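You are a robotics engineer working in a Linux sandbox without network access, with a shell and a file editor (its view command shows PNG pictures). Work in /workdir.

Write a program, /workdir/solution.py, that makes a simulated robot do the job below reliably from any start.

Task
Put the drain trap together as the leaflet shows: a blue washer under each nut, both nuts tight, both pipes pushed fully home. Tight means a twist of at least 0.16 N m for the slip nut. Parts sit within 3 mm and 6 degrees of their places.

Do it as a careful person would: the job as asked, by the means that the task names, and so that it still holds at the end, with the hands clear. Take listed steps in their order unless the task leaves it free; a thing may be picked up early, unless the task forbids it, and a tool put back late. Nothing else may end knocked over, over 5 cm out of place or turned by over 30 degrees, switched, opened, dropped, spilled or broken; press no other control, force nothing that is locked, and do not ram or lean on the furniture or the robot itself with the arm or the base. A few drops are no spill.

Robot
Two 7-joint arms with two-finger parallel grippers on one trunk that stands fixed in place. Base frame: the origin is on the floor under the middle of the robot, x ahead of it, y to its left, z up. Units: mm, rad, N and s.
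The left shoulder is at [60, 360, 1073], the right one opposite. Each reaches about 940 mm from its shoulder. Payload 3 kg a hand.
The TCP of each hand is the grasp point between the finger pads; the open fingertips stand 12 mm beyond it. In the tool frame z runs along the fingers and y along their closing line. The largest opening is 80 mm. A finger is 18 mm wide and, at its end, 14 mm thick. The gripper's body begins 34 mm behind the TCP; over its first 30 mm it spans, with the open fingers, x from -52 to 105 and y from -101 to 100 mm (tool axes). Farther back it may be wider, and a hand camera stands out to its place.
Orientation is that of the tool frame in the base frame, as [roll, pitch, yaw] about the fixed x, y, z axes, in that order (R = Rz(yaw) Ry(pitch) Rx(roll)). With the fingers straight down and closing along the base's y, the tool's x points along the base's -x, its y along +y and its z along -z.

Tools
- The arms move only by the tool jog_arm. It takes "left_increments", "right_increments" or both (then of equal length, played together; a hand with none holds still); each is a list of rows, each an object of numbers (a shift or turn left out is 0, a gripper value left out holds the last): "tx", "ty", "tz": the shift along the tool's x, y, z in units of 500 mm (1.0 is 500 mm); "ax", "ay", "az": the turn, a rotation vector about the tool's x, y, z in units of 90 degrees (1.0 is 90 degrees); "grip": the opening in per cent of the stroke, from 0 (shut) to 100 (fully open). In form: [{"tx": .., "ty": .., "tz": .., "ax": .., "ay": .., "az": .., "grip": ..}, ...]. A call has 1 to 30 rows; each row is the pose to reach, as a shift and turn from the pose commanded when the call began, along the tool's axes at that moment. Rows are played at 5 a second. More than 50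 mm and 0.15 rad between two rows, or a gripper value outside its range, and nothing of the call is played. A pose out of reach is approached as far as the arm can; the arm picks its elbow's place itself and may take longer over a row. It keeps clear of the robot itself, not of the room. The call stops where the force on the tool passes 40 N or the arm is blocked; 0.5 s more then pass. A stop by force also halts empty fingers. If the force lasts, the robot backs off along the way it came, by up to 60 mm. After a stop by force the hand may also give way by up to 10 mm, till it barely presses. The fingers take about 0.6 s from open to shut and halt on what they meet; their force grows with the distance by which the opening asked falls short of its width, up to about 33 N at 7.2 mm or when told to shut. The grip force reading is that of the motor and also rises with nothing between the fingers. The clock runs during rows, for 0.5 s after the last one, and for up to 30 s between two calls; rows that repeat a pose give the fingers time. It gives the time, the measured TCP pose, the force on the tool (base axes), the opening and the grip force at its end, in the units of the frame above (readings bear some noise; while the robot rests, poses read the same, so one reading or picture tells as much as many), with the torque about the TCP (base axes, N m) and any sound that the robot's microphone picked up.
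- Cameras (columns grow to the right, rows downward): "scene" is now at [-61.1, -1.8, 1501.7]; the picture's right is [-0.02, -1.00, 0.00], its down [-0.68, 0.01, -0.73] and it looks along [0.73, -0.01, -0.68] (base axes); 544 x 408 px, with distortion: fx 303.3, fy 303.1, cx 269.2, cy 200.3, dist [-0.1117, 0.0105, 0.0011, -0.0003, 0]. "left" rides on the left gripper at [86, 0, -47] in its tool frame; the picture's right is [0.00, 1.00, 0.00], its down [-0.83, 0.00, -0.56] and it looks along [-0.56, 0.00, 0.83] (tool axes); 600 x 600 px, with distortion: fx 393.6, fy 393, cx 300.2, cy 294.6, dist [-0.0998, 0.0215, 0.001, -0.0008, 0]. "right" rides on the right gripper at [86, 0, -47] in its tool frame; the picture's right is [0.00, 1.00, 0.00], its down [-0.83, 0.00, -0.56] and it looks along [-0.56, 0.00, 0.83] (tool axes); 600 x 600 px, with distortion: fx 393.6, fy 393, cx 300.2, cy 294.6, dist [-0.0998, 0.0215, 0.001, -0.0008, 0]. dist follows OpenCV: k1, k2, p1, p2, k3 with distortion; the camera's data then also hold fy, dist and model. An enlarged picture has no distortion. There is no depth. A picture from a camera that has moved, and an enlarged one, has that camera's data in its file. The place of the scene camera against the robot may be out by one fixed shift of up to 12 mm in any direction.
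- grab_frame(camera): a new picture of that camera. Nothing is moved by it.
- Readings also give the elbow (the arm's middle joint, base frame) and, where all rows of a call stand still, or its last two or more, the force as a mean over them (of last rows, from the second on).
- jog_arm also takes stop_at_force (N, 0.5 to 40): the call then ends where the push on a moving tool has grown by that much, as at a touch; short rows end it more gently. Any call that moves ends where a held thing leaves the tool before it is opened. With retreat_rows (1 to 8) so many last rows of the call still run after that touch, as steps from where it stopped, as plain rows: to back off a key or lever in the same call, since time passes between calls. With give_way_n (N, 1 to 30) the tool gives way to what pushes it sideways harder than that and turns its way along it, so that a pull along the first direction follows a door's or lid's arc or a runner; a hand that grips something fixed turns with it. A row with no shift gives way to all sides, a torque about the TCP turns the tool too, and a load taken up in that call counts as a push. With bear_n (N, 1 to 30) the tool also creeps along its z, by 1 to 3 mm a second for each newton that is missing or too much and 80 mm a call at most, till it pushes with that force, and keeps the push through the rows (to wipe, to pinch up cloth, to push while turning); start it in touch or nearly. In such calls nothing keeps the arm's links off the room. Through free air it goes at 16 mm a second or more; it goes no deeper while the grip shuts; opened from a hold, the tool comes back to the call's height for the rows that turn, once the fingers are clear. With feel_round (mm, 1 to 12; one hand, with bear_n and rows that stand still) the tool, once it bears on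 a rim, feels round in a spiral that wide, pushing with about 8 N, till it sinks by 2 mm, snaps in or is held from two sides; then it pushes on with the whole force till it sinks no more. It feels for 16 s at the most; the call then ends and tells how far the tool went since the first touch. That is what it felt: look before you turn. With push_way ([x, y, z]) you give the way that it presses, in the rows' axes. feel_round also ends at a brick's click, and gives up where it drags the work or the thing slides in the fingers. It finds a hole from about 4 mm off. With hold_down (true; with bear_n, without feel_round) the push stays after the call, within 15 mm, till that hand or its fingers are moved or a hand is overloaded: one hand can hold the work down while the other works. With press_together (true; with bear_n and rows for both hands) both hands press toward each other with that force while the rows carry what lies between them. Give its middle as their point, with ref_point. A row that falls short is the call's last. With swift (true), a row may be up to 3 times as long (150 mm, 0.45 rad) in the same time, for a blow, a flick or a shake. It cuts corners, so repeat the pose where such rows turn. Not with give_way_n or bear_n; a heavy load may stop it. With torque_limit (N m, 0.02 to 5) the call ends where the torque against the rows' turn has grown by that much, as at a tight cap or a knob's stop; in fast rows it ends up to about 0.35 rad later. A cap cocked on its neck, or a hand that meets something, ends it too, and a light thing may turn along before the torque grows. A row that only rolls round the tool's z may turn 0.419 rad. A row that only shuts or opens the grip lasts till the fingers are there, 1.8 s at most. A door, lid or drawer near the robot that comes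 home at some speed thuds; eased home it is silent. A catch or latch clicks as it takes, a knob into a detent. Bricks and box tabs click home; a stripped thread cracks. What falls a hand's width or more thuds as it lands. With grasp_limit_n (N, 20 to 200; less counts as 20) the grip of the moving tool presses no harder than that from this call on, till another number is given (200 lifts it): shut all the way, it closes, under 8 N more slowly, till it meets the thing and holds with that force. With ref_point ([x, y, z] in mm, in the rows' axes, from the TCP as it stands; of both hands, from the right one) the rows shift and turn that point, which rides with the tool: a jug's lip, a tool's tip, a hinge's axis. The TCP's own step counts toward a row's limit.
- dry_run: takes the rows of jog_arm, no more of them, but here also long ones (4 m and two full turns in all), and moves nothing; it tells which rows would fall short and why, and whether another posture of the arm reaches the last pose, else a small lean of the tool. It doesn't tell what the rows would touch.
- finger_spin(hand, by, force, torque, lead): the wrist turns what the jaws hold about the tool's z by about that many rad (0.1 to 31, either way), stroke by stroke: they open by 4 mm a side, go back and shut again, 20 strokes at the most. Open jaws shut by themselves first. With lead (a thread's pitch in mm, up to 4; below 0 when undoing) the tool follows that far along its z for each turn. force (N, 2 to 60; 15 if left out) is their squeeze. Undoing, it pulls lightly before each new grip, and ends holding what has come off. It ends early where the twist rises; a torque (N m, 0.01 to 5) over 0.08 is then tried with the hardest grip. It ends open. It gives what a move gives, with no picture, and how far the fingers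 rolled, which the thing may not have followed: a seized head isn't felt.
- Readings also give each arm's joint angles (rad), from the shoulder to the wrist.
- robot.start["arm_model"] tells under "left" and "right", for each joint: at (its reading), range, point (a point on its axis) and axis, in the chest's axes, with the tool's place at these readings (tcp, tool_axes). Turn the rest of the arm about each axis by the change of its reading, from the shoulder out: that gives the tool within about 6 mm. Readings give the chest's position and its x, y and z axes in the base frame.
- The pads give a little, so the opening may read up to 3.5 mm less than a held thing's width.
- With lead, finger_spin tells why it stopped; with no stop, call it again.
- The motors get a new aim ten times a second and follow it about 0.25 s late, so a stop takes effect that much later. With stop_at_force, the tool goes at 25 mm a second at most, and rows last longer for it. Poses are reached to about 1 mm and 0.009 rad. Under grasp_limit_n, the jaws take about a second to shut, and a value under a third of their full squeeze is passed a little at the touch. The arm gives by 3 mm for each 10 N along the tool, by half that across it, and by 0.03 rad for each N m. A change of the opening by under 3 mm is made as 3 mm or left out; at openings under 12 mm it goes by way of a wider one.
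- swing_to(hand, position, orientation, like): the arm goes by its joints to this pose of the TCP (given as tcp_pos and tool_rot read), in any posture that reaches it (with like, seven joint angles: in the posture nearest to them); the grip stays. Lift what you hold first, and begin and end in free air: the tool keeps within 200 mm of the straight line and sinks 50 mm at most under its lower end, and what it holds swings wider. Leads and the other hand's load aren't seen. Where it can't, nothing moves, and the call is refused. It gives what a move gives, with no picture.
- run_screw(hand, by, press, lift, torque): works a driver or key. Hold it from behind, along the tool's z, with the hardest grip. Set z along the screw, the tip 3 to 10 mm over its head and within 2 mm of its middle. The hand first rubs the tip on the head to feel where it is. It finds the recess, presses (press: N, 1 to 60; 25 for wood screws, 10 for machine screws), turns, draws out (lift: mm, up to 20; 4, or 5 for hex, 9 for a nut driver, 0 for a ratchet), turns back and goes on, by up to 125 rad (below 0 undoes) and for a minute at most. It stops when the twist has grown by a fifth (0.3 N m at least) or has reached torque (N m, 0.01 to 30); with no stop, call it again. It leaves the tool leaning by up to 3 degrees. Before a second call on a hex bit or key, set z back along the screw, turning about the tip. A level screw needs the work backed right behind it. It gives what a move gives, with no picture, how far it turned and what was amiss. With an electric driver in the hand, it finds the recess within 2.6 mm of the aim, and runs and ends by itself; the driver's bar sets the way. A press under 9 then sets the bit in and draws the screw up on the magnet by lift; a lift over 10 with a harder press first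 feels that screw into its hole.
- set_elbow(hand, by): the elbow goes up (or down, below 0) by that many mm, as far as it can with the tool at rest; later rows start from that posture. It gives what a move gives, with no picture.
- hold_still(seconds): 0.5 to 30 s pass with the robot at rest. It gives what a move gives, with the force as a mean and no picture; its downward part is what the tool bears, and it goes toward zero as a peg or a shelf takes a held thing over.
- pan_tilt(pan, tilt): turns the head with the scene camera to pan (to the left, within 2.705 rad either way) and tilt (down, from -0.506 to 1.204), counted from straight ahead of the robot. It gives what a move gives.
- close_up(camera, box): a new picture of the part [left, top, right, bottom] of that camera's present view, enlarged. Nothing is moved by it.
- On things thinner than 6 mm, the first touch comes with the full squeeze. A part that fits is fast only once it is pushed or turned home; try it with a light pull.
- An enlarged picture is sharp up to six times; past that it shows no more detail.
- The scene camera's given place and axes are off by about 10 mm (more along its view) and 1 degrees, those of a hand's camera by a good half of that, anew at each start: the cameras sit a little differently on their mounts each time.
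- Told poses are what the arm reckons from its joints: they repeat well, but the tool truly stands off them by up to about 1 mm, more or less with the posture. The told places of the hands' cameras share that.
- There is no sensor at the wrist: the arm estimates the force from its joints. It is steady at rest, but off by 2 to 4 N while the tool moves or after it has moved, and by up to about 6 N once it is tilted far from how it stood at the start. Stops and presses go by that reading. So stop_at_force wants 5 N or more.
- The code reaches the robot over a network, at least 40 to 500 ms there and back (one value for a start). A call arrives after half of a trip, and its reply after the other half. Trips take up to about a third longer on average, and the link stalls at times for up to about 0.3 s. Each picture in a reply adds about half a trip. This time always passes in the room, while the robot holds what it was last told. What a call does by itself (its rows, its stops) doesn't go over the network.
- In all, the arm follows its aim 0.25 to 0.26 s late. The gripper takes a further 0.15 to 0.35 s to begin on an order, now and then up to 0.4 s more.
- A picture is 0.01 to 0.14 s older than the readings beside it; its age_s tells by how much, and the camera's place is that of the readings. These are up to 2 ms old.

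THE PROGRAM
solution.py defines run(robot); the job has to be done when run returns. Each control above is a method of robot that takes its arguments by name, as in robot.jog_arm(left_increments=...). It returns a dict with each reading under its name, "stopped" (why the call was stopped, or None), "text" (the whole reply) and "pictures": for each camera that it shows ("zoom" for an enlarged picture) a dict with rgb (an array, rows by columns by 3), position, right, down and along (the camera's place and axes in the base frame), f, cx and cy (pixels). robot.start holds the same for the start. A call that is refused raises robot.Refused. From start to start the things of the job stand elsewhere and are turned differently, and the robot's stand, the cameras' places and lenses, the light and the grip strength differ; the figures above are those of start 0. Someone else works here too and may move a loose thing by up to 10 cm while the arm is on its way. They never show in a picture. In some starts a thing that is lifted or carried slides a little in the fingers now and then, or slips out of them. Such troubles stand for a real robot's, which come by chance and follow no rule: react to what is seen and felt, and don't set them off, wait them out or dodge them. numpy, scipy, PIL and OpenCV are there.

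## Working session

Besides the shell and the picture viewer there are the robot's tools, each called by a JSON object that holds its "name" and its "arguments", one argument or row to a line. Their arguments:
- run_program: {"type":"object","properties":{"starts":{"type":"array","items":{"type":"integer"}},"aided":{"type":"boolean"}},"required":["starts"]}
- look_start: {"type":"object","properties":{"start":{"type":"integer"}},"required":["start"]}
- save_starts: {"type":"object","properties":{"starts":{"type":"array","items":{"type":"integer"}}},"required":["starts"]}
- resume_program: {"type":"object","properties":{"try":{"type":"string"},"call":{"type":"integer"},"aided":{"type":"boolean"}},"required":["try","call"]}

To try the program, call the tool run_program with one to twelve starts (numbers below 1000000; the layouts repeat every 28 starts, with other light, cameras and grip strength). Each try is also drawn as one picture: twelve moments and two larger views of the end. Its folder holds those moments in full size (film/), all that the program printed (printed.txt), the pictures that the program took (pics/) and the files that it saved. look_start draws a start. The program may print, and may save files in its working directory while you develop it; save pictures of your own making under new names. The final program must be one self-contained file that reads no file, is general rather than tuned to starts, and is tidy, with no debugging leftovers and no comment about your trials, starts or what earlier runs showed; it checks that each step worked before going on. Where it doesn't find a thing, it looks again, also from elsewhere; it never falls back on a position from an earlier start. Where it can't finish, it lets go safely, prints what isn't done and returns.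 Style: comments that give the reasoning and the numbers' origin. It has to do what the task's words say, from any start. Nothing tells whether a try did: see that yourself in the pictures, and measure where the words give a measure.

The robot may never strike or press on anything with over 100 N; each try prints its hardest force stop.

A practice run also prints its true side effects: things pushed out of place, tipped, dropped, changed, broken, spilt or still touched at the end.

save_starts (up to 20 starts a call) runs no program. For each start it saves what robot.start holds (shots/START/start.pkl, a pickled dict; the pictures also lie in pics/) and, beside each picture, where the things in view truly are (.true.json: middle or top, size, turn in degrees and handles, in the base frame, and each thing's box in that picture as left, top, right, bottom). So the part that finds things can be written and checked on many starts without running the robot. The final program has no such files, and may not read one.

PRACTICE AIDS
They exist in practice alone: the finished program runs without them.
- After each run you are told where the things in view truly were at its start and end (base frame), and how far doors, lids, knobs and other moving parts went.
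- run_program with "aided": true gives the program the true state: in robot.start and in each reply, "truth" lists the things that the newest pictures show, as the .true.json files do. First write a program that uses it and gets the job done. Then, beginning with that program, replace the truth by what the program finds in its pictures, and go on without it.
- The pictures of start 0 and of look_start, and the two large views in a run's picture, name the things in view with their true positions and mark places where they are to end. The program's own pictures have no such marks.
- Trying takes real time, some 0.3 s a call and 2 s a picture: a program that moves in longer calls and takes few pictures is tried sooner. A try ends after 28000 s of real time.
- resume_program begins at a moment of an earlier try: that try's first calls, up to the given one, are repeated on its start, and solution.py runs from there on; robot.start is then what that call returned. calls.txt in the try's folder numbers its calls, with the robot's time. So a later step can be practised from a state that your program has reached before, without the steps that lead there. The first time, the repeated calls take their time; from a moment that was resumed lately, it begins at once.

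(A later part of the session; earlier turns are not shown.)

```bash
cd /workdir; tail -1 runs/017_start*/log.txt; cut -c1-230 runs/017_start0/log.txt | sed -n 1,150p
```

```text
  1 1.6 first_look/move r  [620.2, -230.6, 1139.9] y14.7 t0.2 F [0.4, -1.1, 0.9] T [-0.04, -0.1, 0.02] E [154.1, -338.0, 1385.1] o 79.9 0.0  
      TRUE slip washer [668.0, 125.0, 770.0] yaw -90.0 tilt 0 [766.0, 774.0]
      TRUE slip washer [668.0, -95.0, 770.0] yaw -90.0 tilt 0 [766.0, 774.0]
      TRUE flanged tailpiece [844.0, 198.0, 812.0] yaw -80.0 tilt 0 [758.0, 866.0]
      TRUE outlet elbow [813.0, -185.0, 815.0] yaw -90.0 tilt 3 [753.0, 876.0]
      TRUE flange washer [607.0, 224.0, 764.0] yaw 95.0 tilt 0 [758.0, 771.0]
      TRUE slip nut [678.0, 225.0, 768.0] yaw -90.0 tilt 0 [758.0, 777.0]
      TRUE slip nut [738.0, -182.0, 768.0] yaw -122.0 tilt 0 [758.0, 777.0]
      TRUE trap bend [793.0, 15.0, 832.0] yaw -90.0 tilt 0 [758.0, 906.0]
  2 3.0 first_look/move l  [620.4, 229.6, 1139.2] y-14.9 t0.1 F [0.7, 1.6, 1.2] T [-0.11, 0.1, 0.0] E [153.8, 340.1, 1385.2] o 79.9 0.0  
mount [-2.11 -0.53  0.83] [-0.29 -0.16 -0.2 ] 0.97
mount [ 0.91 -1.46 -0.19] [-0.04 -0.01 -0.14] 0.93
  5 6.1 first_look/move l  [700.1, 330.5, 1139.8] y-50.1 t0.2 F [-0.5, 0.3, -0.6] T [0.0, -0.02, -0.1] E [220.1, 357.0, 1358.0] o 79.9 0.1  
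  6 7.9 first_look/move r  [700.3, -329.9, 1139.5] y50.3 t0.2 F [2.5, 0.0, 1.8] T [-0.14, 0.19, 0.13] E [219.8, -351.0, 1357.9] o 79.9 0.1  
mount [-2.14 -0.48  0.79] [-0.26 -0.18 -0.19] 0.96
mount [ 0.91 -1.45 -0.2 ] [-0.03 -0.01 -0.15] 0.94
bench [2, 3, 4, 5] (array([793.05,  14.19, 757.16]), array([0.  , 0.  , 0.01]))
  9 12.7 survey/travel/move r  [763.5, -275.1, 1097.5] y69.8 t0.4 F [0.9, -1.8, 1.8] T [0.01, -0.03, 0.02] E [287.1, -335.0, 1306.0] o 79.9 0.1  
      TRUE drain trap leaflet [1050.0, -59.0, 873.0] yaw -93.0 tilt 0 [740.0, 1005.0]
      TRUE trap board [743.0, 15.0, 789.0] yaw -90.0 tilt 0 [740.0, 838.0]
  11 15.2 survey/travel/move l  [763.4, 304.2, 1096.7] y-69.9 t0.1 F [-0.8, 1.0, 2.2] T [-0.18, -0.15, -0.1] E [284.9, 352.0, 1309.0] o 79.9 0.1  
find_parts [2, 3, 4, 5, 6, 7] 22s
     blue washer [667.78 -95.29 769.85] [-0. -0.  1.]
     blue washer [667.77 124.48 769.66] [-0.  0.  1.]
     red washer [606.87 223.65 763.4 ] [-0.01  0.01  1.  ]
     outlet elbow [ 812.76 -178.53  826.69] [ 0.   -0.05  1.  ]
     tailpiece [844.71 196.97 811.16] [-0.    0.01  1.  ]
     slip nut [ 737.83 -182.35  767.41] [-0.01 -0.01  1.  ]
     slip nut [677.52 224.42 766.85] [0.01 0.02 1.  ]
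STEP 12 fit blue washer low real 37
  14 36.6 fit/pick/travel/move r  [667.8, -95.5, 829.7] y23.0 t5.2 F [1.9, -1.4, 0.4] T [0.12, 0.06, 0.18] E [291.1, -254.8, 1277.9] o 61.9 0.1  
    fit 0 view 8 blue_washer [669.25 -94.32 765.25] d [ 1.47  0.97 -0.61] axis [-1.41 -0.35] yaw 2.9 share 0.92
  16 38.4 attempt/fit/pick/move r  [668.7, -94.6, 799.5] y23.0 t5.2 F [0.3, -0.6, 1.8] T [-0.02, 0.05, 0.25] E [303.1, -249.0, 1260.9] o 61.9 0.1  
    fit 1 view 9 blue_washer [669.31 -94.67 765.47] d [ 0.15 -0.32  0.23] axis [-1.06 -0.1 ] yaw 2.9 share 0.99
  18 40.4 attempt/fit/pick/feel r {'stop_at_force': 7.0} [669.2, -94.6, 779.3] y23.0 t5.2 F [1.1, -1.5, 1.0] T [0.0, 0.06, 0.15] E [310.1, -246.1, 1250.0] o 61.9 0.1  
  19 42.4 attempt/fit/pick/grip r  [669.2, -94.8, 779.3] y23.0 t4.9 F [0.8, -0.8, 1.0] T [-0.04, 0.02, 0.16] E [311.1, -247.2, 1249.1] o 44.8 32.3  
  20 44.0 fit/pick/rise/move r  [669.0, -94.6, 829.5] y23.0 t4.9 F [2.4, 1.1, -0.7] T [-0.25, 0.23, -0.14] E [292.0, -255.0, 1277.0] o 44.8 32.5  
      TRUE slip washer [668.0, -95.0, 820.0] yaw -90.0 tilt 0 [816.0, 824.0]
    fit 2 view 10 blue_washer [669.28 -94.39 815.81] d [0.24 0.09 0.13] axis [-0.81 -0.49] yaw 2.9 share 0.96
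    fit 3 view 10 blue_washer [669.39 -94.35 815.74] d [0.36 0.13 0.07] axis [-0.87 -0.5 ] yaw 2.9 share 0.97
  22 48.1 lower/travel/park/move l  [460.4, 430.2, 1112.3] y-0.0 t0.0 F [1.6, -0.6, 0.6] T [0.08, 0.2, -0.02] E [-6.9, 349.1, 1392.8] o 79.9 0.1  
  23 51.0 fit/lower/travel/move r  [793.1, -31.1, 928.6] y30.1 t4.0 F [0.2, -1.4, 0.3] T [0.08, 0.08, 0.06] E [344.1, -234.0, 1172.9] o 44.8 32.3  
      TRUE slip washer [792.0, -32.0, 919.0] yaw -83.0 tilt 1 [915.0, 924.0]
    fit 4 view 11 blue_washer [793.81 -30.47 914.42] d [ 0.55  0.44 -0.42] axis [-0.44 -0.3 ] yaw 10.0 share 0.91
    fit 5 view 11 blue_washer [794.05 -30.35 914.27] d [ 0.78  0.56 -0.57] axis [-0.51 -0.39] yaw 10.1 share 0.89
    fit 6 view 11 mouth [793.38 -29.92 876.12] d [0.32 0.89 0.96] axis [0. 0.] yaw 0.0 share 0.92
  25 52.7 attempt/fit/lower/move r  [793.3, -30.7, 910.4] y30.1 t3.5 F [1.5, -1.2, 0.7] T [0.01, 0.14, 0.06] E [347.0, -231.9, 1162.9] o 44.8 32.6  
      TRUE slip washer [792.0, -31.0, 901.0] yaw -83.0 tilt 1 [896.0, 905.0]
    fit 7 view 12 blue_washer [793.86 -30.21 896.28] d [-0.06 -0.05  0.07] axis [0.08 0.22] yaw 10.0 share 0.86
    fit 8 view 12 blue_washer [793.86 -30.21 896.28] d [-0.06 -0.05  0.07] axis [0.08 0.22] yaw 10.0 share 0.86
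    fit 9 view 12 mouth [793.37 -30.07 876.42] d [-0.01 -0.14  0.3 ] axis [0. 0.] yaw 0.0 share 0.80
  27 54.4 attempt/fit/lower/move r  [792.5, -30.6, 894.4] y30.1 t3.5 F [2.1, 0.7, 2.1] T [-0.17, 0.19, 0.11] E [348.0, -232.0, 1159.1] o 44.8 32.5  
      TRUE slip washer [791.0, -31.0, 885.0] yaw -83.0 tilt 1 [880.0, 890.0]
    fit 10 view 13 blue_washer [793.07 -30.16 880.28] d [ 0.02 -0.05  0.01] axis [0.1  0.09] yaw 10.0 share 0.88
    fit 11 view 13 blue_washer [793.07 -30.16 880.28] d [ 0.02 -0.05  0.01] axis [0.1  0.09] yaw 10.0 share 0.88
  29 55.8 attempt/fit/lower/move r  [792.4, -30.5, 892.6] y30.1 t3.5 F [2.6, 0.1, 2.5] T [-0.1, 0.26, 0.13] E [348.0, -232.1, 1158.0] o 44.8 32.9  
      TRUE slip washer [791.0, -31.0, 883.0] yaw -83.0 tilt 1 [879.0, 888.0]
  30 57.6 attempt/fit/lower/feel r {'stop_at_force': 7.0} [793.0, -30.8, 889.3] y30.1 t3.5 F [2.6, -0.2, 1.6] T [-0.09, 0.29, 0.13] E [349.1, -232.1, 1156.0] o 44.8 31.9 STOP stopped in row 6 (right hand): the force on the tool ch
      TRUE slip washer [792.0, -31.0, 880.0] yaw -83.0 tilt 1 [875.0, 885.0]
      TRUE outlet elbow [813.0, -185.0, 815.0] yaw -90.0 tilt 4 [753.0, 876.0]
  31 58.9 attempt/fit/release/grip r  [793.0, -30.8, 889.2] y30.1 t3.5 F [2.5, 0.0, 1.3] T [-0.13, 0.29, 0.12] E [349.1, -232.1, 1156.0] o 53.8 0.0  
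      TRUE slip washer [792.0, -31.0, 878.0] yaw -84.0 tilt 4 [872.0, 885.0]
  32 60.5 fit/release/rise/move r  [792.7, -30.8, 938.8] y30.1 t3.5 F [1.6, -1.7, 0.2] T [0.12, 0.04, -0.02] E [345.1, -234.2, 1172.1] o 53.8 0.1  
    fit 12 view 14 blue_washer [793.32 -30.74 873.38] d [-0.23 -0.41 -1.8 ] axis [0.65 3.62] yaw 10.0 share 0.85
SEAT False blue washer low [ 0.67 -0.04 -0.04] tilt 3.7
PRINT the blue washer does not sit right at the low mouth
  34 62.0 _attempt2/attempt/let_go/grip r  [792.7, -30.8, 938.7] y30.1 t3.5 F [1.6, -1.6, 0.1] T [0.13, 0.04, -0.02] E [345.2, -234.1, 1170.9] o 63.9 0.0  
  35 63.7 attempt/let_go/rise/move r  [792.7, -30.6, 988.7] y30.1 t3.5 F [1.4, -0.6, 0.7] T [-0.01, 0.22, 0.0] E [343.9, -234.0, 1173.8] o 63.9 0.1  
  36 67.1 attempt/survey/travel/move r  [621.8, -185.8, 1136.9] y14.9 t0.1 F [1.7, -1.3, 0.7] T [0.09, 0.12, 0.05] E [162.9, -327.1, 1381.0] o 79.9 0.1  
  38 70.6 attempt/survey/travel/move l  [622.8, 214.6, 1136.9] y-15.1 t0.2 F [0.3, 0.1, 1.9] T [-0.12, 0.01, -0.15] E [161.0, 337.9, 1382.9] o 79.9 0.0  
  40 74.0 attempt/survey/travel/move l  [762.6, 304.2, 1097.3] y-69.9 t0.2 F [0.1, 0.7, 1.5] T [-0.13, -0.07, -0.07] E [284.9, 361.0, 1309.8] o 79.9 0.1  
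  42 77.5 attempt/survey/travel/move r  [762.4, -275.6, 1096.9] y69.8 t0.1 F [1.4, -1.3, 0.8] T [-0.05, 0.07, 0.17] E [284.8, -332.1, 1308.0] o 79.9 0.0  
find_parts [15, 16, 17, 18] 10s
     blue washer [668.09 124.67 770.09] [-0.01  0.    1.  ]
     red washer [607.05 224.08 764.86] [-0.01  0.    1.  ]
     blue washer [792.36 -31.2  878.67] [0.03 0.06 1.  ]
     outlet elbow [ 813.38 -178.08  826.58] [ 0.   -0.05  1.  ]
     tailpiece [844.69 197.1  811.69] [-0.    0.01  1.  ]
     slip nut [677.69 224.79 767.77] [ 0.01 -0.    1.  ]
     slip nut [ 738.2  -182.19  767.65] [-0.01 -0.01  1.  ]
SEAT False blue washer low [ 1.37 -1.12  1.26] tilt 3.7
  45 94.7 pick/travel/park/move l  [459.7, 430.0, 1112.6] y0.1 t0.1 F [-0.7, 2.2, 2.3] T [-0.19, -0.11, -0.02] E [-4.0, 335.1, 1391.8] o 79.9 0.0  
  46 99.8 fit/pick/travel/move r  [667.5, 123.9, 829.9] y34.8 t10.3 F [2.3, -0.6, 1.4] T [-0.13, 0.09, 0.16] E [293.1, -165.9, 1194.9] o 61.9 0.0  
    fit 13 view 19 blue_washer [669.1  125.78 765.25] d [ 1.01  1.11 -0.84] axis [-1.13 -0.67] yaw 4.7 share 0.95
  48 101.8 attempt/fit/pick/move r  [668.5, 125.6, 799.7] y34.8 t10.2 F [1.0, 1.0, 1.8] T [-0.27, 0.02, 0.09] E [299.1, -162.1, 1175.1] o 61.9 0.1  
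    fit 14 view 20 blue_washer [669.06 125.73 765.62] d [ 0.04 -0.    0.37] axis [-0.82 -0.5 ] yaw 4.7 share 0.97
  50 103.7 attempt/fit/pick/feel r {'stop_at_force': 7.0} [668.3, 125.5, 780.2] y34.8 t10.2 F [2.3, -1.0, 2.1] T [-0.03, 0.19, 0.41] E [302.0, -159.9, 1161.9] o 61.9 0.0  
  51 105.0 attempt/fit/pick/grip r  [668.3, 125.6, 780.2] y34.8 t10.2 F [2.2, -1.1, 2.1] T [-0.02, 0.18, 0.41] E [302.0, -159.9, 1161.9] o 44.5 32.6  
  52 106.6 fit/pick/rise/move r  [668.2, 125.3, 829.1] y34.8 t10.1 F [2.3, -2.1, 0.3] T [0.13, 0.16, 0.12] E [294.1, -165.9, 1192.9] o 44.3 32.4  
      TRUE slip washer [667.0, 125.0, 819.0] yaw -90.0 tilt 0 [815.0, 823.0]
    fit 15 view 21 blue_washer [668.97 125.82 814.75] d [0.09 0.44 0.23] axis [-0.64 -0.42] yaw 4.7 share 0.96
    fit 16 view 21 blue_washer [669.15 125.94 814.65] d [0.27 0.56 0.13] axis [-0.67 -0.46] yaw 4.7 share 0.96
  54 110.8 fit/lower/travel/move r  [792.8, -30.5, 930.7] y50.0 t9.3 F [0.5, -1.3, 1.0] T [0.05, 0.05, 0.05] E [338.0, -244.0, 1200.2] o 44.3 33.0  
      TRUE slip washer [792.0, -31.0, 921.0] yaw -75.0 tilt 1 [916.0, 925.0]
    fit 17 view 22 blue_washer [793.43 -29.72 916.2 ] d [ 0.14  0.25 -0.14] axis [-0.21  0.05] yaw 19.9 share 0.93
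    fit 18 view 22 blue_washer [793.5  -29.68 916.16] d [ 0.2   0.29 -0.18] axis [-0.21 -0.  ] yaw 19.9 share 0.95
    fit 19 view 22 mouth [797.69 -26.   879.33] d [4.32 4.07 2.91] axis [0. 0.] yaw 0.0 share 0.43
PRINT the low mouth was not made out
  56 112.5 attempt/fit/lower/move r  [792.6, -31.1, 910.8] y49.9 t9.0 F [1.7, 0.5, 0.9] T [-0.16, 0.19, 0.11] E [340.7, -243.2, 1191.2] o 44.3 32.6  
      TRUE slip washer [792.0, -32.0, 901.0] yaw -75.0 tilt 1 [896.0, 905.0]
    fit 20 view 23 blue_washer [793.16 -30.29 896.28] d [-0.01 -0.02  0.02] axis [ 0.28 -0.14] yaw 19.8 share 0.89
    fit 21 view 23 blue_washer [793.36 -29.95 896.09] d [ 0.19  0.32 -0.17] axis [ 0.11 -0.18] yaw 19.8 share 0.88
    fit 22 view 23 mouth [792.75 -29.97 877.09] d [-0.62  0.09  0.67] axis [0. 0.] yaw 0.0 share 0.41
PRINT the low mouth was not made out
  58 114.3 attempt/fit/lower/move r  [793.0, -30.8, 895.1] y49.9 t9.1 F [2.0, -0.3, 3.2] T [-0.17, 0.26, 0.3] E [343.0, -242.1, 1185.0] o 44.3 32.2  
      TRUE slip washer [792.0, -31.0, 885.0] yaw -75.0 tilt 1 [881.0, 890.0]
      TRUE slip washer [793.0, -30.0, 877.0] yaw -85.0 tilt 0 [873.0, 881.0]
    fit 23 view 24 blue_washer [792.68 -31.05 881.15] d [-0.92 -1.07  0.58] axis [0.53 0.3 ] yaw 19.8 share 0.90
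    fit 24 view 24 blue_washer [793.79 -29.61 880.43] d [ 0.19  0.37 -0.15] axis [ 0.03 -0.12] yaw 19.8 share 0.87
  60 115.8 attempt/fit/lower/move r  [794.0, -30.3, 894.9] y50.0 t9.6 F [0.9, -1.5, 5.9] T [-0.05, 0.3, 0.28] E [343.0, -242.1, 1185.0] o 44.3 32.4  
      TRUE slip washer [793.0, -31.0, 885.0] yaw -75.0 tilt 0 [881.0, 889.0]
      TRUE slip washer [794.0, -29.0, 877.0] yaw -85.0 tilt 0 [873.0, 881.0]
      TRUE trap bend [794.0, 15.0, 832.0] yaw -90.0 tilt 0 [758.0, 906.0]
  61 117.2 attempt/fit/lower/feel r {'stop_at_force': 7.0} [794.4, -30.3, 894.8] y50.1 t9.8 F [2.2, -0.1, 1.6] T [-0.2, 0.28, 0.21] E [343.0, -243.0, 1185.2] o 44.5 32.1 STOP stopped in row 4 (right hand): the force on the tool ch
      TRUE slip washer [794.0, -31.0, 885.0] yaw -75.0 tilt 0 [881.0, 889.0]
      TRUE slip washer [793.0, -29.0, 877.0] yaw -85.0 tilt 0 [873.0, 881.0]
  62 118.3 attempt/fit/lower/move r  [793.2, -30.0, 894.9] y50.1 t9.8 F [2.2, -0.7, 1.3] T [-0.11, 0.29, 0.21] E [343.0, -243.1, 1187.0] o 44.5 32.2  
      TRUE slip washer [793.0, -30.0, 885.0] yaw -75.0 tilt 0 [881.0, 889.0]
    fit 25 view 25 blue_washer [792.82 -30.48 881.11] d [-0.19 -0.33  0.16] axis [-0.07 -0.28] yaw 20.0 share 0.90
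    fit 26 view 25 blue_washer [793.73 -29.4  880.56] d [ 0.72  0.74 -0.39] axis [-0.41 -0.73] yaw 20.0 share 0.89
  64 119.7 attempt/fit/lower/move r  [794.6, -29.1, 894.7] y50.1 t9.6 F [1.1, -2.3, 6.4] T [0.03, 0.27, 0.22] E [343.9, -240.9, 1184.1] o 44.5 32.1  
      TRUE slip washer [794.0, -30.0, 885.0] yaw -75.0 tilt 0 [881.0, 889.0]
  65 121.2 attempt/fit/lower/feel r {'stop_at_force': 7.0} [794.7, -29.2, 894.7] y50.1 t9.7 F [1.5, -1.2, 2.4] T [-0.13, 0.24, 0.16] E [343.1, -241.9, 1184.0] o 44.5 32.5 STOP stopped in row 4 (right hand): the force on the tool c
  66 122.3 attempt/fit/lower/move r  [794.7, -28.2, 894.9] y50.1 t9.7 F [1.7, -2.0, 1.7] T [-0.06, 0.2, 0.15] E [343.0, -241.0, 1183.9] o 44.5 32.4  
      TRUE slip washer [794.0, -29.0, 885.0] yaw -75.0 tilt 0 [881.0, 889.0]
      TRUE trap bend [793.0, 16.0, 832.0] yaw -90.0 tilt 0 [758.0, 906.0]
    fit 27 view 26 blue_washer [794.42 -28.55 881.06] d [ 0.08  0.17 -0.05] axis [-0.21 -0.2 ] yaw 20.0 share 0.92
    fit 28 view 26 blue_washer [795.97 -26.69 880.08] d [ 1.63  2.04 -1.03] axis [-0.78 -0.87] yaw 20.0 share 0.85
  68 123.8 attempt/fit/lower/move r  [793.0, -29.0, 895.0] y50.1 t9.3 F [3.3, -2.0, 3.6] T [0.03, 0.25, 0.13] E [343.1, -240.9, 1184.9] o 44.5 32.3  
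      TRUE slip washer [792.0, -29.0, 885.0] yaw -75.0 tilt 0 [881.0, 889.0]
      TRUE slip washer [792.0, -30.0, 877.0] yaw -85.0 tilt 0 [873.0, 881.0]
      TRUE trap bend [792.0, 15.0, 832.0] yaw -90.0 tilt 1 [757.0, 907.0]
  69 125.3 attempt/fit/lower/feel r {'stop_at_force': 7.0} [792.7, -29.3, 894.8] y50.1 t9.4 F [1.6, -1.4, 1.6] T [-0.09, 0.23, 0.13] E [343.0, -242.1, 1185.9] o 44.3 32.7 STOP stopped in row 4 (right hand): the force on the tool c
      TRUE slip washer [792.0, -30.0, 885.0] yaw -74.0 tilt 0 [881.0, 889.0]
  70 126.4 attempt/fit/lower/move r  [791.5, -29.2, 894.9] y50.1 t9.4 F [2.1, -0.9, 1.4] T [-0.13, 0.32, 0.12] E [342.3, -242.0, 1188.0] o 44.3 32.1  
      TRUE slip washer [791.0, -30.0, 885.0] yaw -75.0 tilt 0 [881.0, 889.0]
    fit 29 view 27 blue_washer [791.24 -29.6  881.07] d [ 0.06 -0.    0.01] axis [-0.38 -0.65] yaw 20.0 share 0.66
    fit 30 view 27 blue_washer [791.63 -29.14 880.82] d [ 0.46  0.46 -0.24] axis [-0.55 -0.86] yaw 20.0 share 0.66
  72 127.8 attempt/fit/lower/move r  [794.8, -29.7, 894.8] y50.2 t8.5 F [-0.1, -1.2, 4.6] T [-0.07, 0.16, 0.11] E [343.9, -239.9, 1180.1] o 44.3 32.3  
      TRUE slip washer [794.0, -30.0, 877.0] yaw -86.0 tilt 0 [873.0, 881.0]
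      TRUE trap bend [794.0, 15.0, 832.0] yaw -90.0 tilt 1 [757.0, 907.0]
  73 129.4 attempt/fit/lower/feel r {'stop_at_force': 7.0} [795.1, -29.6, 894.9] y50.2 t8.7 F [0.8, -1.3, 1.3] T [-0.11, 0.09, 0.09] E [344.1, -241.0, 1180.0] o 44.3 32.1 STOP stopped in row 4 (right hand): the force on the tool c
  74 130.4 attempt/fit/lower/move r  [793.6, -29.6, 894.7] y50.2 t8.7 F [1.5, -1.8, 0.6] T [-0.01, 0.15, 0.09] E [344.2, -241.1, 1182.1] o 44.3 32.6  
    fit 31 view 28 blue_washer [792.97 -30.44 881.05] d [-0.29 -0.28  0.17] axis [-0.2  -0.03] yaw 20.1 share 0.95
    fit 32 view 28 blue_washer [794.03 -29.19 880.36] d [ 0.76  0.97 -0.52] axis [-0.61 -0.55] yaw 20.1 share 0.93
  76 131.8 attempt/fit/lower/move r  [794.1, -29.1, 894.9] y50.1 t8.3 F [2.3, -1.5, 4.2] T [-0.04, 0.13, 0.05] E [344.1, -239.9, 1179.0] o 44.3 32.7  
  77 133.5 attempt/fit/lower/feel r {'stop_at_force': 7.0} [793.7, -29.0, 894.9] y50.1 t8.4 F [2.2, -0.5, 0.7] T [-0.07, 0.22, 0.12] E [343.9, -240.0, 1180.1] o 44.3 33.1 STOP stopped in row 4 (right hand): the force on the tool c
      TRUE slip washer [793.0, -29.0, 885.0] yaw -74.0 tilt 0 [881.0, 889.0]
  78 134.5 attempt/fit/lower/move r  [793.5, -27.9, 894.9] y50.1 t8.4 F [2.2, -1.0, 0.8] T [-0.04, 0.19, 0.15] E [343.9, -240.0, 1180.1] o 44.3 33.0  
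      TRUE slip washer [793.0, -28.0, 885.0] yaw -74.0 tilt 0 [881.0, 889.0]tail: option used in invalid context -- 1
```

```bash
cd /workdir; for s in 0 1 10; do tail -n1 runs/017_start$s/log.txt; done; cat dev/show.py; cut -c1-200 runs/017_start10/log.txt | awk '/STEP.*blue washer high/,/no longer/' | grep -v "^ *TRUE.*elbow"
```

```text
END real 708 cpu 73
END real 606 cpu 67
END real 597 cpu 250
# show.py run cols size items... ; item = fit index, or vN for a whole view
import sys
for f in('p1_core','p2_parts','util'): exec(open('/workdir/dev/'+f+'.py').read())
def loadrun(run):
    return pickle.load(open(glob.glob(f'/workdir/runs/{run}/dbg.pkl')[0],'rb'))
def mkview(V,i):
    h,p,tool,o,mount,n=V[i]; p=dict(p,rgb=cv2.imdecode(p['jpg'],1)[...,::-1]); v=View(p,tool@mount); hide_fingers(v,tool,o); v.tool=tool; v.id=i; return v
if __name__=='__main__':
    V,F=loadrun(sys.argv[1]); size=int(sys.argv[3]); ims=[]
    for it in sys.argv[4:]:
        if '_start' in it: V,F=loadrun(it); continue
        if it[0]=='v': im=overlay(mkview(V,int(it[1:])),[],size,crop=False); txt=it
        else:
            vi,fr,e,sh,what=F[int(it)]; im=overlay(mkview(V,vi),[(fr,lambda eye:e.astype(float))],size,1.4); txt=f'{it} {what[-22:]} {sh:.2f}'
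        cv2.putText(im,txt,(4,14),0,.45,(0,255,255),1); ims.append(im)
    sheet(ims,int(sys.argv[2]))
STEP 33 fit blue washer high real 74
  35 68.3 pick/travel/park/move r  [457.7, -429.3, 1111.3] y-0.2 t0.1 F [1.7, 2.3, -1.1] T [-0.29, 0.1, -0.07] E [-14.1, -377.0, 1391.0] o 79.9 0.0  
  36 73.2 fit/pick/travel/move l  [668.1, 125.5, 829.1] y-17.9 t5.0 F [1.0, 0.0, 2.5] T [-0.12, 0.26, -0.26] E [302.2, 296.0, 1283.0] o 62.0 0.0  
    fit 13 view 15 blue_washer [669.59 124.65 764.65] d [ 1.85  0.26 -1.62] axis [-1.49  0.55] yaw 1.9 share 0.92
  38 75.3 attempt/fit/pick/move l  [669.1, 125.4, 798.5] y-17.9 t5.0 F [-0.3, -1.3, 3.1] T [0.01, -0.03, -0.09] E [314.8, 292.0, 1266.0] o 62.0 0.1  
    fit 14 view 16 blue_washer [669.31 124.62 765.33] d [-0.18 -0.07  0.68] axis [-0.99  0.45] yaw 1.9 share 0.97
  40 77.4 attempt/fit/pick/feel l {'stop_at_force': 7.0} [668.9, 125.7, 778.6] y-18.4 t5.1 F [0.0, -0.6, 3.6] T [-0.19, 0.0, -0.13] E [321.9, 289.1, 1255.2] o 62.0 0.1  
  41 78.7 attempt/fit/pick/grip l  [668.9, 125.7, 778.7] y-18.4 t5.1 F [0.1, -0.6, 3.3] T [-0.18, 0.02, -0.14] E [321.9, 289.1, 1255.2] o 44.9 20.4  
      TRUE slip washer [668.0, 126.0, 770.0] yaw -90.0 tilt 1 [766.0, 775.0]
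  42 80.4 fit/pick/rise/move l  [669.5, 125.7, 828.9] y-18.4 t4.9 F [-0.1, -1.3, 1.9] T [0.01, 0.09, -0.27] E [303.1, 295.9, 1282.0] o 44.9 20.3  
      TRUE slip washer [669.0, 126.0, 820.0] yaw -90.0 tilt 1 [816.0, 825.0]
    fit 15 view 17 blue_washer [670.08 125.49 815.67] d [0.27 0.83 0.14] axis [-0.65 -0.54] yaw 1.9 share 0.96
    fit 16 view 17 blue_washer [670.11 125.5  815.66] d [0.29 0.83 0.14] axis [-0.65 -0.55] yaw 1.9 share 0.95
  44 84.6 fit/lower/travel/move l  [793.0, 61.1, 959.4] y-19.9 t4.5 F [-2.1, -1.0, 1.4] T [-0.14, -0.05, -0.25] E [342.2, 264.2, 1206.0] o 44.9 28.8  
      TRUE slip washer [792.0, 61.0, 951.0] yaw -92.0 tilt 1 [946.0, 955.0]
    fit 17 view 18 blue_washer [793.93  60.61 945.87] d [ 0.53 -0.11 -0.3 ] axis [-0.22  0.14] yaw 0.3 share 0.94
    fit 18 view 18 blue_washer [793.93  60.61 945.87] d [ 0.53 -0.11 -0.3 ] axis [-0.22  0.14] yaw 0.3 share 0.94
    fit 19 view 18 mouth [793.15  60.4  905.87] d [ 0.64  0.39 -0.64] axis [0. 0.] yaw 0.1 share 0.96
  46 86.8 attempt/fit/lower/move l  [792.4, 62.2, 938.9] y-20.5 t4.3 F [-0.4, -0.3, 1.1] T [-0.18, 0.0, -0.19] E [345.1, 263.9, 1201.1] o 44.9 28.8  
      TRUE slip washer [792.0, 62.0, 931.0] yaw -92.0 tilt 1 [926.0, 935.0]
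    fit 20 view 19 blue_washer [793.25  61.74 925.39] d [-0.03  0.03  0.03] axis [-0.06  0.04] yaw -0.2 share 0.92
    fit 21 view 19 blue_washer [793.25  61.74 925.39] d [-0.03  0.03  0.03] axis [-0.06  0.04] yaw -0.2 share 0.92
    fit 22 view 19 mouth [792.92  60.67 905.65] d [-0.23  0.26 -0.22] axis [0. 0.] yaw 0.1 share 0.83
  48 88.7 attempt/fit/lower/move l  [792.6, 62.0, 923.7] y-20.4 t4.4 F [-1.3, -0.4, 1.9] T [-0.05, 0.0, -0.25] E [347.1, 263.9, 1197.0] o 44.9 28.7  
      TRUE slip washer [792.0, 62.0, 915.0] yaw -92.0 tilt 1 [911.0, 919.0]
    fit 23 view 20 blue_washer [793.46  61.38 910.18] d [-0.   -0.16 -0.02] axis [-0.07 -0.01] yaw -0.1 share 0.93
    fit 24 view 20 blue_washer [793.46  61.38 910.18] d [-0.   -0.16 -0.02] axis [-0.07 -0.01] yaw -0.1 share 0.93
  50 90.3 attempt/fit/lower/move l  [792.4, 62.1, 921.1] y-19.8 t4.3 F [0.1, -1.5, 1.3] T [0.02, 0.13, -0.26] E [347.0, 262.9, 1196.0] o 44.9 28.6  
      TRUE slip washer [792.0, 62.0, 913.0] yaw -92.0 tilt 1 [908.0, 917.0]
  51 92.0 attempt/fit/lower/feel l {'stop_at_force': 7.0} [792.8, 61.9, 918.9] y-19.9 t4.3 F [0.5, -0.8, 2.4] T [-0.12, 0.15, -0.22] E [346.9, 262.9, 1194.0] o 44.9 28.4 STOP stopped in row 5 (left ha
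      TRUE slip washer [792.0, 62.0, 910.0] yaw -92.0 tilt 1 [906.0, 915.0]
  52 93.1 attempt/fit/release/grip l  [791.8, 62.0, 918.8] y-19.9 t4.3 F [-0.8, 0.5, 1.6] T [-0.24, -0.11, -0.23] E [347.1, 263.1, 1196.0] o 53.8 0.0  
      TRUE slip washer [791.0, 61.0, 908.0] yaw -92.0 tilt 5 [901.0, 915.0]
      TRUE slip washer [794.0, -31.0, 877.0] yaw -84.0 tilt 0 [873.0, 881.0]
  53 94.8 fit/release/rise/move l  [792.0, 62.4, 968.4] y-19.9 t4.3 F [-1.0, -1.2, 1.3] T [-0.03, 0.1, -0.24] E [340.9, 264.1, 1209.0] o 53.8 0.1  
    fit 25 view 21 blue_washer [792.53  60.75 902.76] d [-1.14 -0.57 -2.61] axis [ 2.69 -2.96] yaw 0.4 share 0.89
SEAT False blue washer high [-0.08 -0.39  0.11] tilt 4.0
PRINT the blue washer does not sit right at the high mouth
  55 96.3 _attempt2/attempt/let_go/grip l  [792.1, 62.5, 968.4] y-19.9 t4.3 F [-0.9, -1.3, 1.2] T [-0.01, 0.09, -0.23] E [340.9, 264.1, 1209.0] o 64.0 0.0  
  56 98.0 attempt/let_go/rise/move l  [791.8, 62.3, 1018.9] y-19.9 t4.3 F [-0.6, -0.6, 0.2] T [-0.26, -0.02, -0.3] E [338.1, 261.9, 1213.9] o 64.0 0.1  
  57 101.8 attempt/survey/travel/move l  [622.6, 215.7, 1137.9] y-15.2 t0.3 F [0.9, -0.9, 0.4] T [-0.16, 0.23, -0.34] E [159.1, 338.0, 1383.0] o 79.9 0.1  
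  59 105.6 attempt/survey/travel/move r  [621.3, -185.0, 1136.7] y14.6 t0.2 F [-1.3, -0.5, -0.2] T [-0.03, -0.21, 0.04] E [164.9, -328.8, 1380.9] o 79.9 0.1  
  61 109.3 attempt/survey/travel/move r  [761.9, -274.3, 1097.9] y70.1 t0.1 F [-0.3, -0.7, -0.7] T [0.15, -0.01, 0.03] E [286.1, -338.9, 1307.9] o 79.9 0.1  
  63 113.0 attempt/survey/travel/move l  [762.9, 305.6, 1098.3] y-70.1 t0.3 F [0.1, -1.4, 1.2] T [-0.03, -0.02, -0.12] E [285.0, 358.1, 1309.9] o 79.9 0.0  
find_parts [22, 23, 24, 25] 11s
     red washer [ 602.47 -186.57  764.95] [-0.01 -0.01  1.  ]
     tailpiece [795.96 343.5  761.8 ] [0.07 1.   0.04]
     outlet elbow [ 813.25 -177.18  827.31] [ 0.01 -0.06  1.  ]
     blue washer [790.8   61.27 909.11] [ 0.05 -0.06  1.  ]
     slip nut [583.57 129.49 763.34] [-0.51 -0.    0.86]
     slip nut [ 678.28 -194.8   767.97] [-0.   -0.01  1.  ]
SEAT False blue washer high [-0.85 -2.33  2.47] tilt 4.7
  66 129.8 pick/travel/park/move r  [458.9, -429.4, 1111.5] y-0.1 t0.3 F [2.6, 0.6, 0.3] T [-0.17, 0.28, -0.04] E [-10.0, -357.0, 1392.1] o 79.9 0.0  
  67 133.6 fit/pick/travel/move l  [790.6, 61.9, 969.0] y-24.3 t4.8 F [-1.9, -0.8, 3.5] T [-0.07, -0.1, -0.28] E [336.0, 258.0, 1215.0] o 62.0 0.0  
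    fit 26 view 26 blue_washer [792.92  60.41 902.68] d [ 2.12 -0.87 -2.43] axis [ 2.67 -2.84] yaw 5.8 share 0.89
  69 135.7 attempt/fit/pick/move l  [793.1, 60.5, 936.4] y-24.3 t4.8 F [-0.2, -0.2, 1.8] T [-0.12, 0.0, -0.16] E [341.0, 255.1, 1202.0] o 62.0 0.1  
    fit 27 view 27 blue_washer [792.5   60.71 903.16] d [-0.61  0.5   0.49] axis [ 3.05 -3.  ] yaw 5.8 share 0.90
  71 137.8 attempt/fit/pick/feel l {'stop_at_force': 7.0} [792.0, 60.3, 917.2] y-24.3 t4.9 F [-1.7, -0.2, 2.0] T [-0.11, -0.11, -0.06] E [343.0, 254.9, 1198.0] o 62.0 0.0  
  72 139.1 attempt/fit/pick/grip l  [791.9, 60.3, 917.2] y-24.4 t4.8 F [-1.8, -0.4, 2.0] T [-0.09, -0.12, -0.08] E [343.0, 254.9, 1198.0] o 50.2 29.5  
  73 140.3 fit/pick/rise/move l  [791.8, 60.0, 935.6] y-24.3 t4.8 F [0.1, 0.1, 1.4] T [-0.16, 0.1, -0.27] E [341.0, 255.1, 1203.1] o 38.0 0.1 STOP stopped in row 2 (left hand): the held thing left the
      TRUE slip washer [793.0, 59.0, 914.0] yaw -26.0 tilt 98 [881.0, 946.0]
      TRUE slip washer [794.0, -30.0, 877.0] yaw -84.0 tilt 0 [873.0, 881.0]
PRINT the left hand did not get through: stopped in row 2 (left hand): the held thing left the tool; the commanded pose is now the measured one
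  74 141.6 _attempt2/attempt/let_go/grip l  [791.7, 60.0, 935.7] y-24.3 t4.8 F [-0.7, 0.9, 1.5] T [-0.27, -0.06, -0.25] E [340.0, 255.0, 1203.9] o 47.9 0.1  
  75 143.3 attempt/let_go/rise/move l  [791.9, 60.4, 986.0] y-24.3 t4.9 F [-0.8, -0.7, 2.7] T [-0.2, 0.04, -0.18] E [335.2, 257.0, 1215.0] o 47.9 0.0  
  76 147.3 attempt/survey/travel/move l  [622.0, 214.5, 1138.7] y-15.1 t0.2 F [-0.4, -0.8, -1.9] T [-0.03, 0.04, -0.31] E [158.0, 335.9, 1384.0] o 79.9 0.2  
  78 151.1 attempt/survey/travel/move r  [622.5, -185.3, 1138.3] y14.9 t0.0 F [-0.4, -0.8, -0.2] T [-0.21, -0.08, -0.1] E [166.0, -332.0, 1381.0] o 79.9 0.0  
  80 154.8 attempt/survey/travel/move r  [761.8, -274.9, 1098.8] y70.0 t0.1 F [1.3, -0.1, 0.5] T [-0.18, 0.14, 0.08] E [286.0, -350.1, 1308.0] o 79.9 0.0  
  82 158.4 attempt/survey/travel/move l  [762.2, 305.3, 1098.3] y-69.7 t0.2 F [-0.3, -0.1, 1.6] T [-0.17, 0.09, -0.13] E [284.1, 348.9, 1310.1] o 79.9 0.1  
find_parts [28, 29, 30, 31] 9s
     red washer [ 602.45 -186.63  764.8 ] [-0.02 -0.02  1.  ]
     outlet elbow [ 813.25 -177.4   827.85] [ 0.   -0.07  1.  ]
     tailpiece [795.68 343.16 761.95] [0.08 1.   0.04]
     slip nut [ 678.17 -194.87  768.44] [ 0.   -0.02  1.  ]
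     slip nut [583.43 129.   764.02] [-0.51 -0.    0.86]
  84 171.1 survey/travel/park/move l  [459.9, 430.0, 1113.3] y0.0 t0.3 F [-0.4, -0.5, 0.8] T [-0.04, -0.04, -0.24] E [-7.0, 354.0, 1392.9] o 79.9 0.1  
  85 174.8 attempt/survey/travel/move r  [642.4, -45.4, 1088.9] y-0.1 t0.3 F [-0.1, -0.4, 1.8] T [-0.13, -0.05, 0.04] E [227.0, -284.0, 1342.9] o 79.9 0.0  
  87 179.5 survey/travel/park/move r  [460.0, -429.4, 1112.5] y-0.1 t0.3 F [1.3, 1.6, -0.8] T [-0.13, 0.22, -0.07] E [-12.0, -374.1, 1391.0] o 79.9 0.0  
  88 183.8 attempt/survey/travel/move l  [642.2, 74.6, 1088.3] y0.1 t0.1 F [1.9, 0.8, 0.9] T [-0.18, 0.38, -0.27] E [223.9, 303.9, 1350.1] o 79.9 0.0  
find_parts [28, 29, 30, 31, 32, 33] 14s
     outlet elbow [ 813.35 -177.25  827.94] [ 0.   -0.06  1.  ]
     tailpiece [795.76 343.13 762.07] [0.08 1.   0.03]
     red washer [ 602.89 -186.43  764.68] [-0.01  0.01  1.  ]
     slip nut [583.67 129.22 764.23] [-0.51 -0.01  0.86]
     slip nut [ 678.58 -194.84  768.43] [-0.  0.  1.]
  90 202.3 attempt/survey/travel/move l  [792.2, 165.6, 1088.5] y-90.0 t0.3 F [-0.3, -2.2, 1.2] T [0.12, -0.09, -0.15] E [340.3, 311.1, 1233.0] o 79.9 0.0  
  92 207.0 survey/travel/park/move l  [460.0, 430.3, 1113.0] y-0.2 t0.1 F [-0.2, -1.1, 2.7] T [0.0, -0.02, -0.25] E [1.0, 314.0, 1391.0] o 79.9 0.0  
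  93 211.3 attempt/survey/travel/move r  [792.7, -134.4, 1089.1] y90.0 t0.1 F [-0.5, 0.0, -0.6] T [-0.13, -0.08, 0.0] E [341.3, -276.0, 1216.0] o 79.9 0.0  
find_parts [28, 29, 30, 31, 32, 33, 34, 35] 18s
     outlet elbow [ 813.34 -177.32  827.98] [ 0.01 -0.07  1.  ]
     tailpiece [795.78 343.14 761.88] [0.08 1.   0.04]
     red washer [ 602.73 -186.62  764.77] [-0.  0.  1.]
     slip nut [583.54 129.15 764.02] [-0.51 -0.    0.86]
     blue washer [792.38  75.86 900.64] [ 0.53 -0.07  0.84]
     slip nut [ 678.46 -195.05  768.34] [ 0.01 -0.    1.  ]
SEAT False blue washer high [-15.48  -2.64  -5.39] tilt 32.4
  96 235.2 pick/travel/park/move r  [460.2, -429.9, 1112.2] y-0.1 t0.1 F [0.7, 0.3, 0.5] T [-0.08, 0.17, -0.06] E [-10.0, -371.1, 1391.9] o 79.9 0.1  
  97 240.3 fit/pick/travel/move l  [800.1, 81.0, 960.5] y-18.1 t7.1 F [0.9, -1.1, 1.3] T [-0.01, 0.1, -0.16] E [355.1, 290.9, 1195.1] o 62.0 0.0  
    fit 28 view 36 blue_washer [794.27  75.76 896.02] d [ 4.02 -0.39 -1.24] axis [30.24 -5.59] yaw 1.0 share 0.08
PRINT the blue washer is no longer where it was seen
```

```bash
cd /workdir/dev; cat util.py; python3 show.py 017_start0 3 500 0 1 2 10 12 017_start10 25
```

```text
import json,pickle,glob,os
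np.set_printoptions(precision=2,suppress=True,linewidth=200)
_a=np.arcsin(0.562)
TOLD=pose([85.75,0,-47.5],np.array([[0,1,0],[-np.cos(_a),0,-np.sin(_a)],[-np.sin(_a),0,np.cos(_a)]]).T)
def load(f):
    p=json.load(open(f[:-4]+'.json')); p['rgb']=cv2.imread(f)[...,::-1].copy(); return p
def overlay(view,items,size=480,pad=1.25,crop=True):
    pts=[]
    for frame,model in items:
        e=model(carry(inverse(frame),view.eye)); at,n=drawn(view,frame,e); off,good=snap(view,at,n,e[:,3],1.5)
        pts.append(np.c_[at,good&(abs(off)<.8),view.shows(at)])
    pts=np.concatenate(pts) if pts else np.zeros((0,4)); H=view.rgb.shape[0]
    if crop:
        q=pts[:,:2].clip(0,H); c=(q.min(0)+q.max(0))/2; w=max(20,(q.max(0)-q.min(0)).max()*pad)
    else: c=np.array([H/2,H/2]); w=H
    s=size/w; M=np.array([[-s,0,size/2+s*c[0]],[0,-s,size/2+s*c[1]]])
    im=cv2.warpAffine(view.rgb[...,::-1].clip(0,255).astype('u1'),M,(size,size),flags=cv2.INTER_CUBIC)
    for u,v,g,sh in pts:
        if not sh: continue
        x,y=M@[u,v,1]; cv2.circle(im,(int(round(x)),int(round(y))),1,(0,255,0) if g else (255,0,255),-1)
    return im
def sheet(ims,cols,f='/workdir/pics/m.png'):
    ims=list(ims)
    while len(ims)%cols: ims.append(0*ims[0])
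    cv2.imwrite(f,np.vstack([np.hstack(ims[i:i+cols]) for i in range(0,len(ims),cols)]))
```

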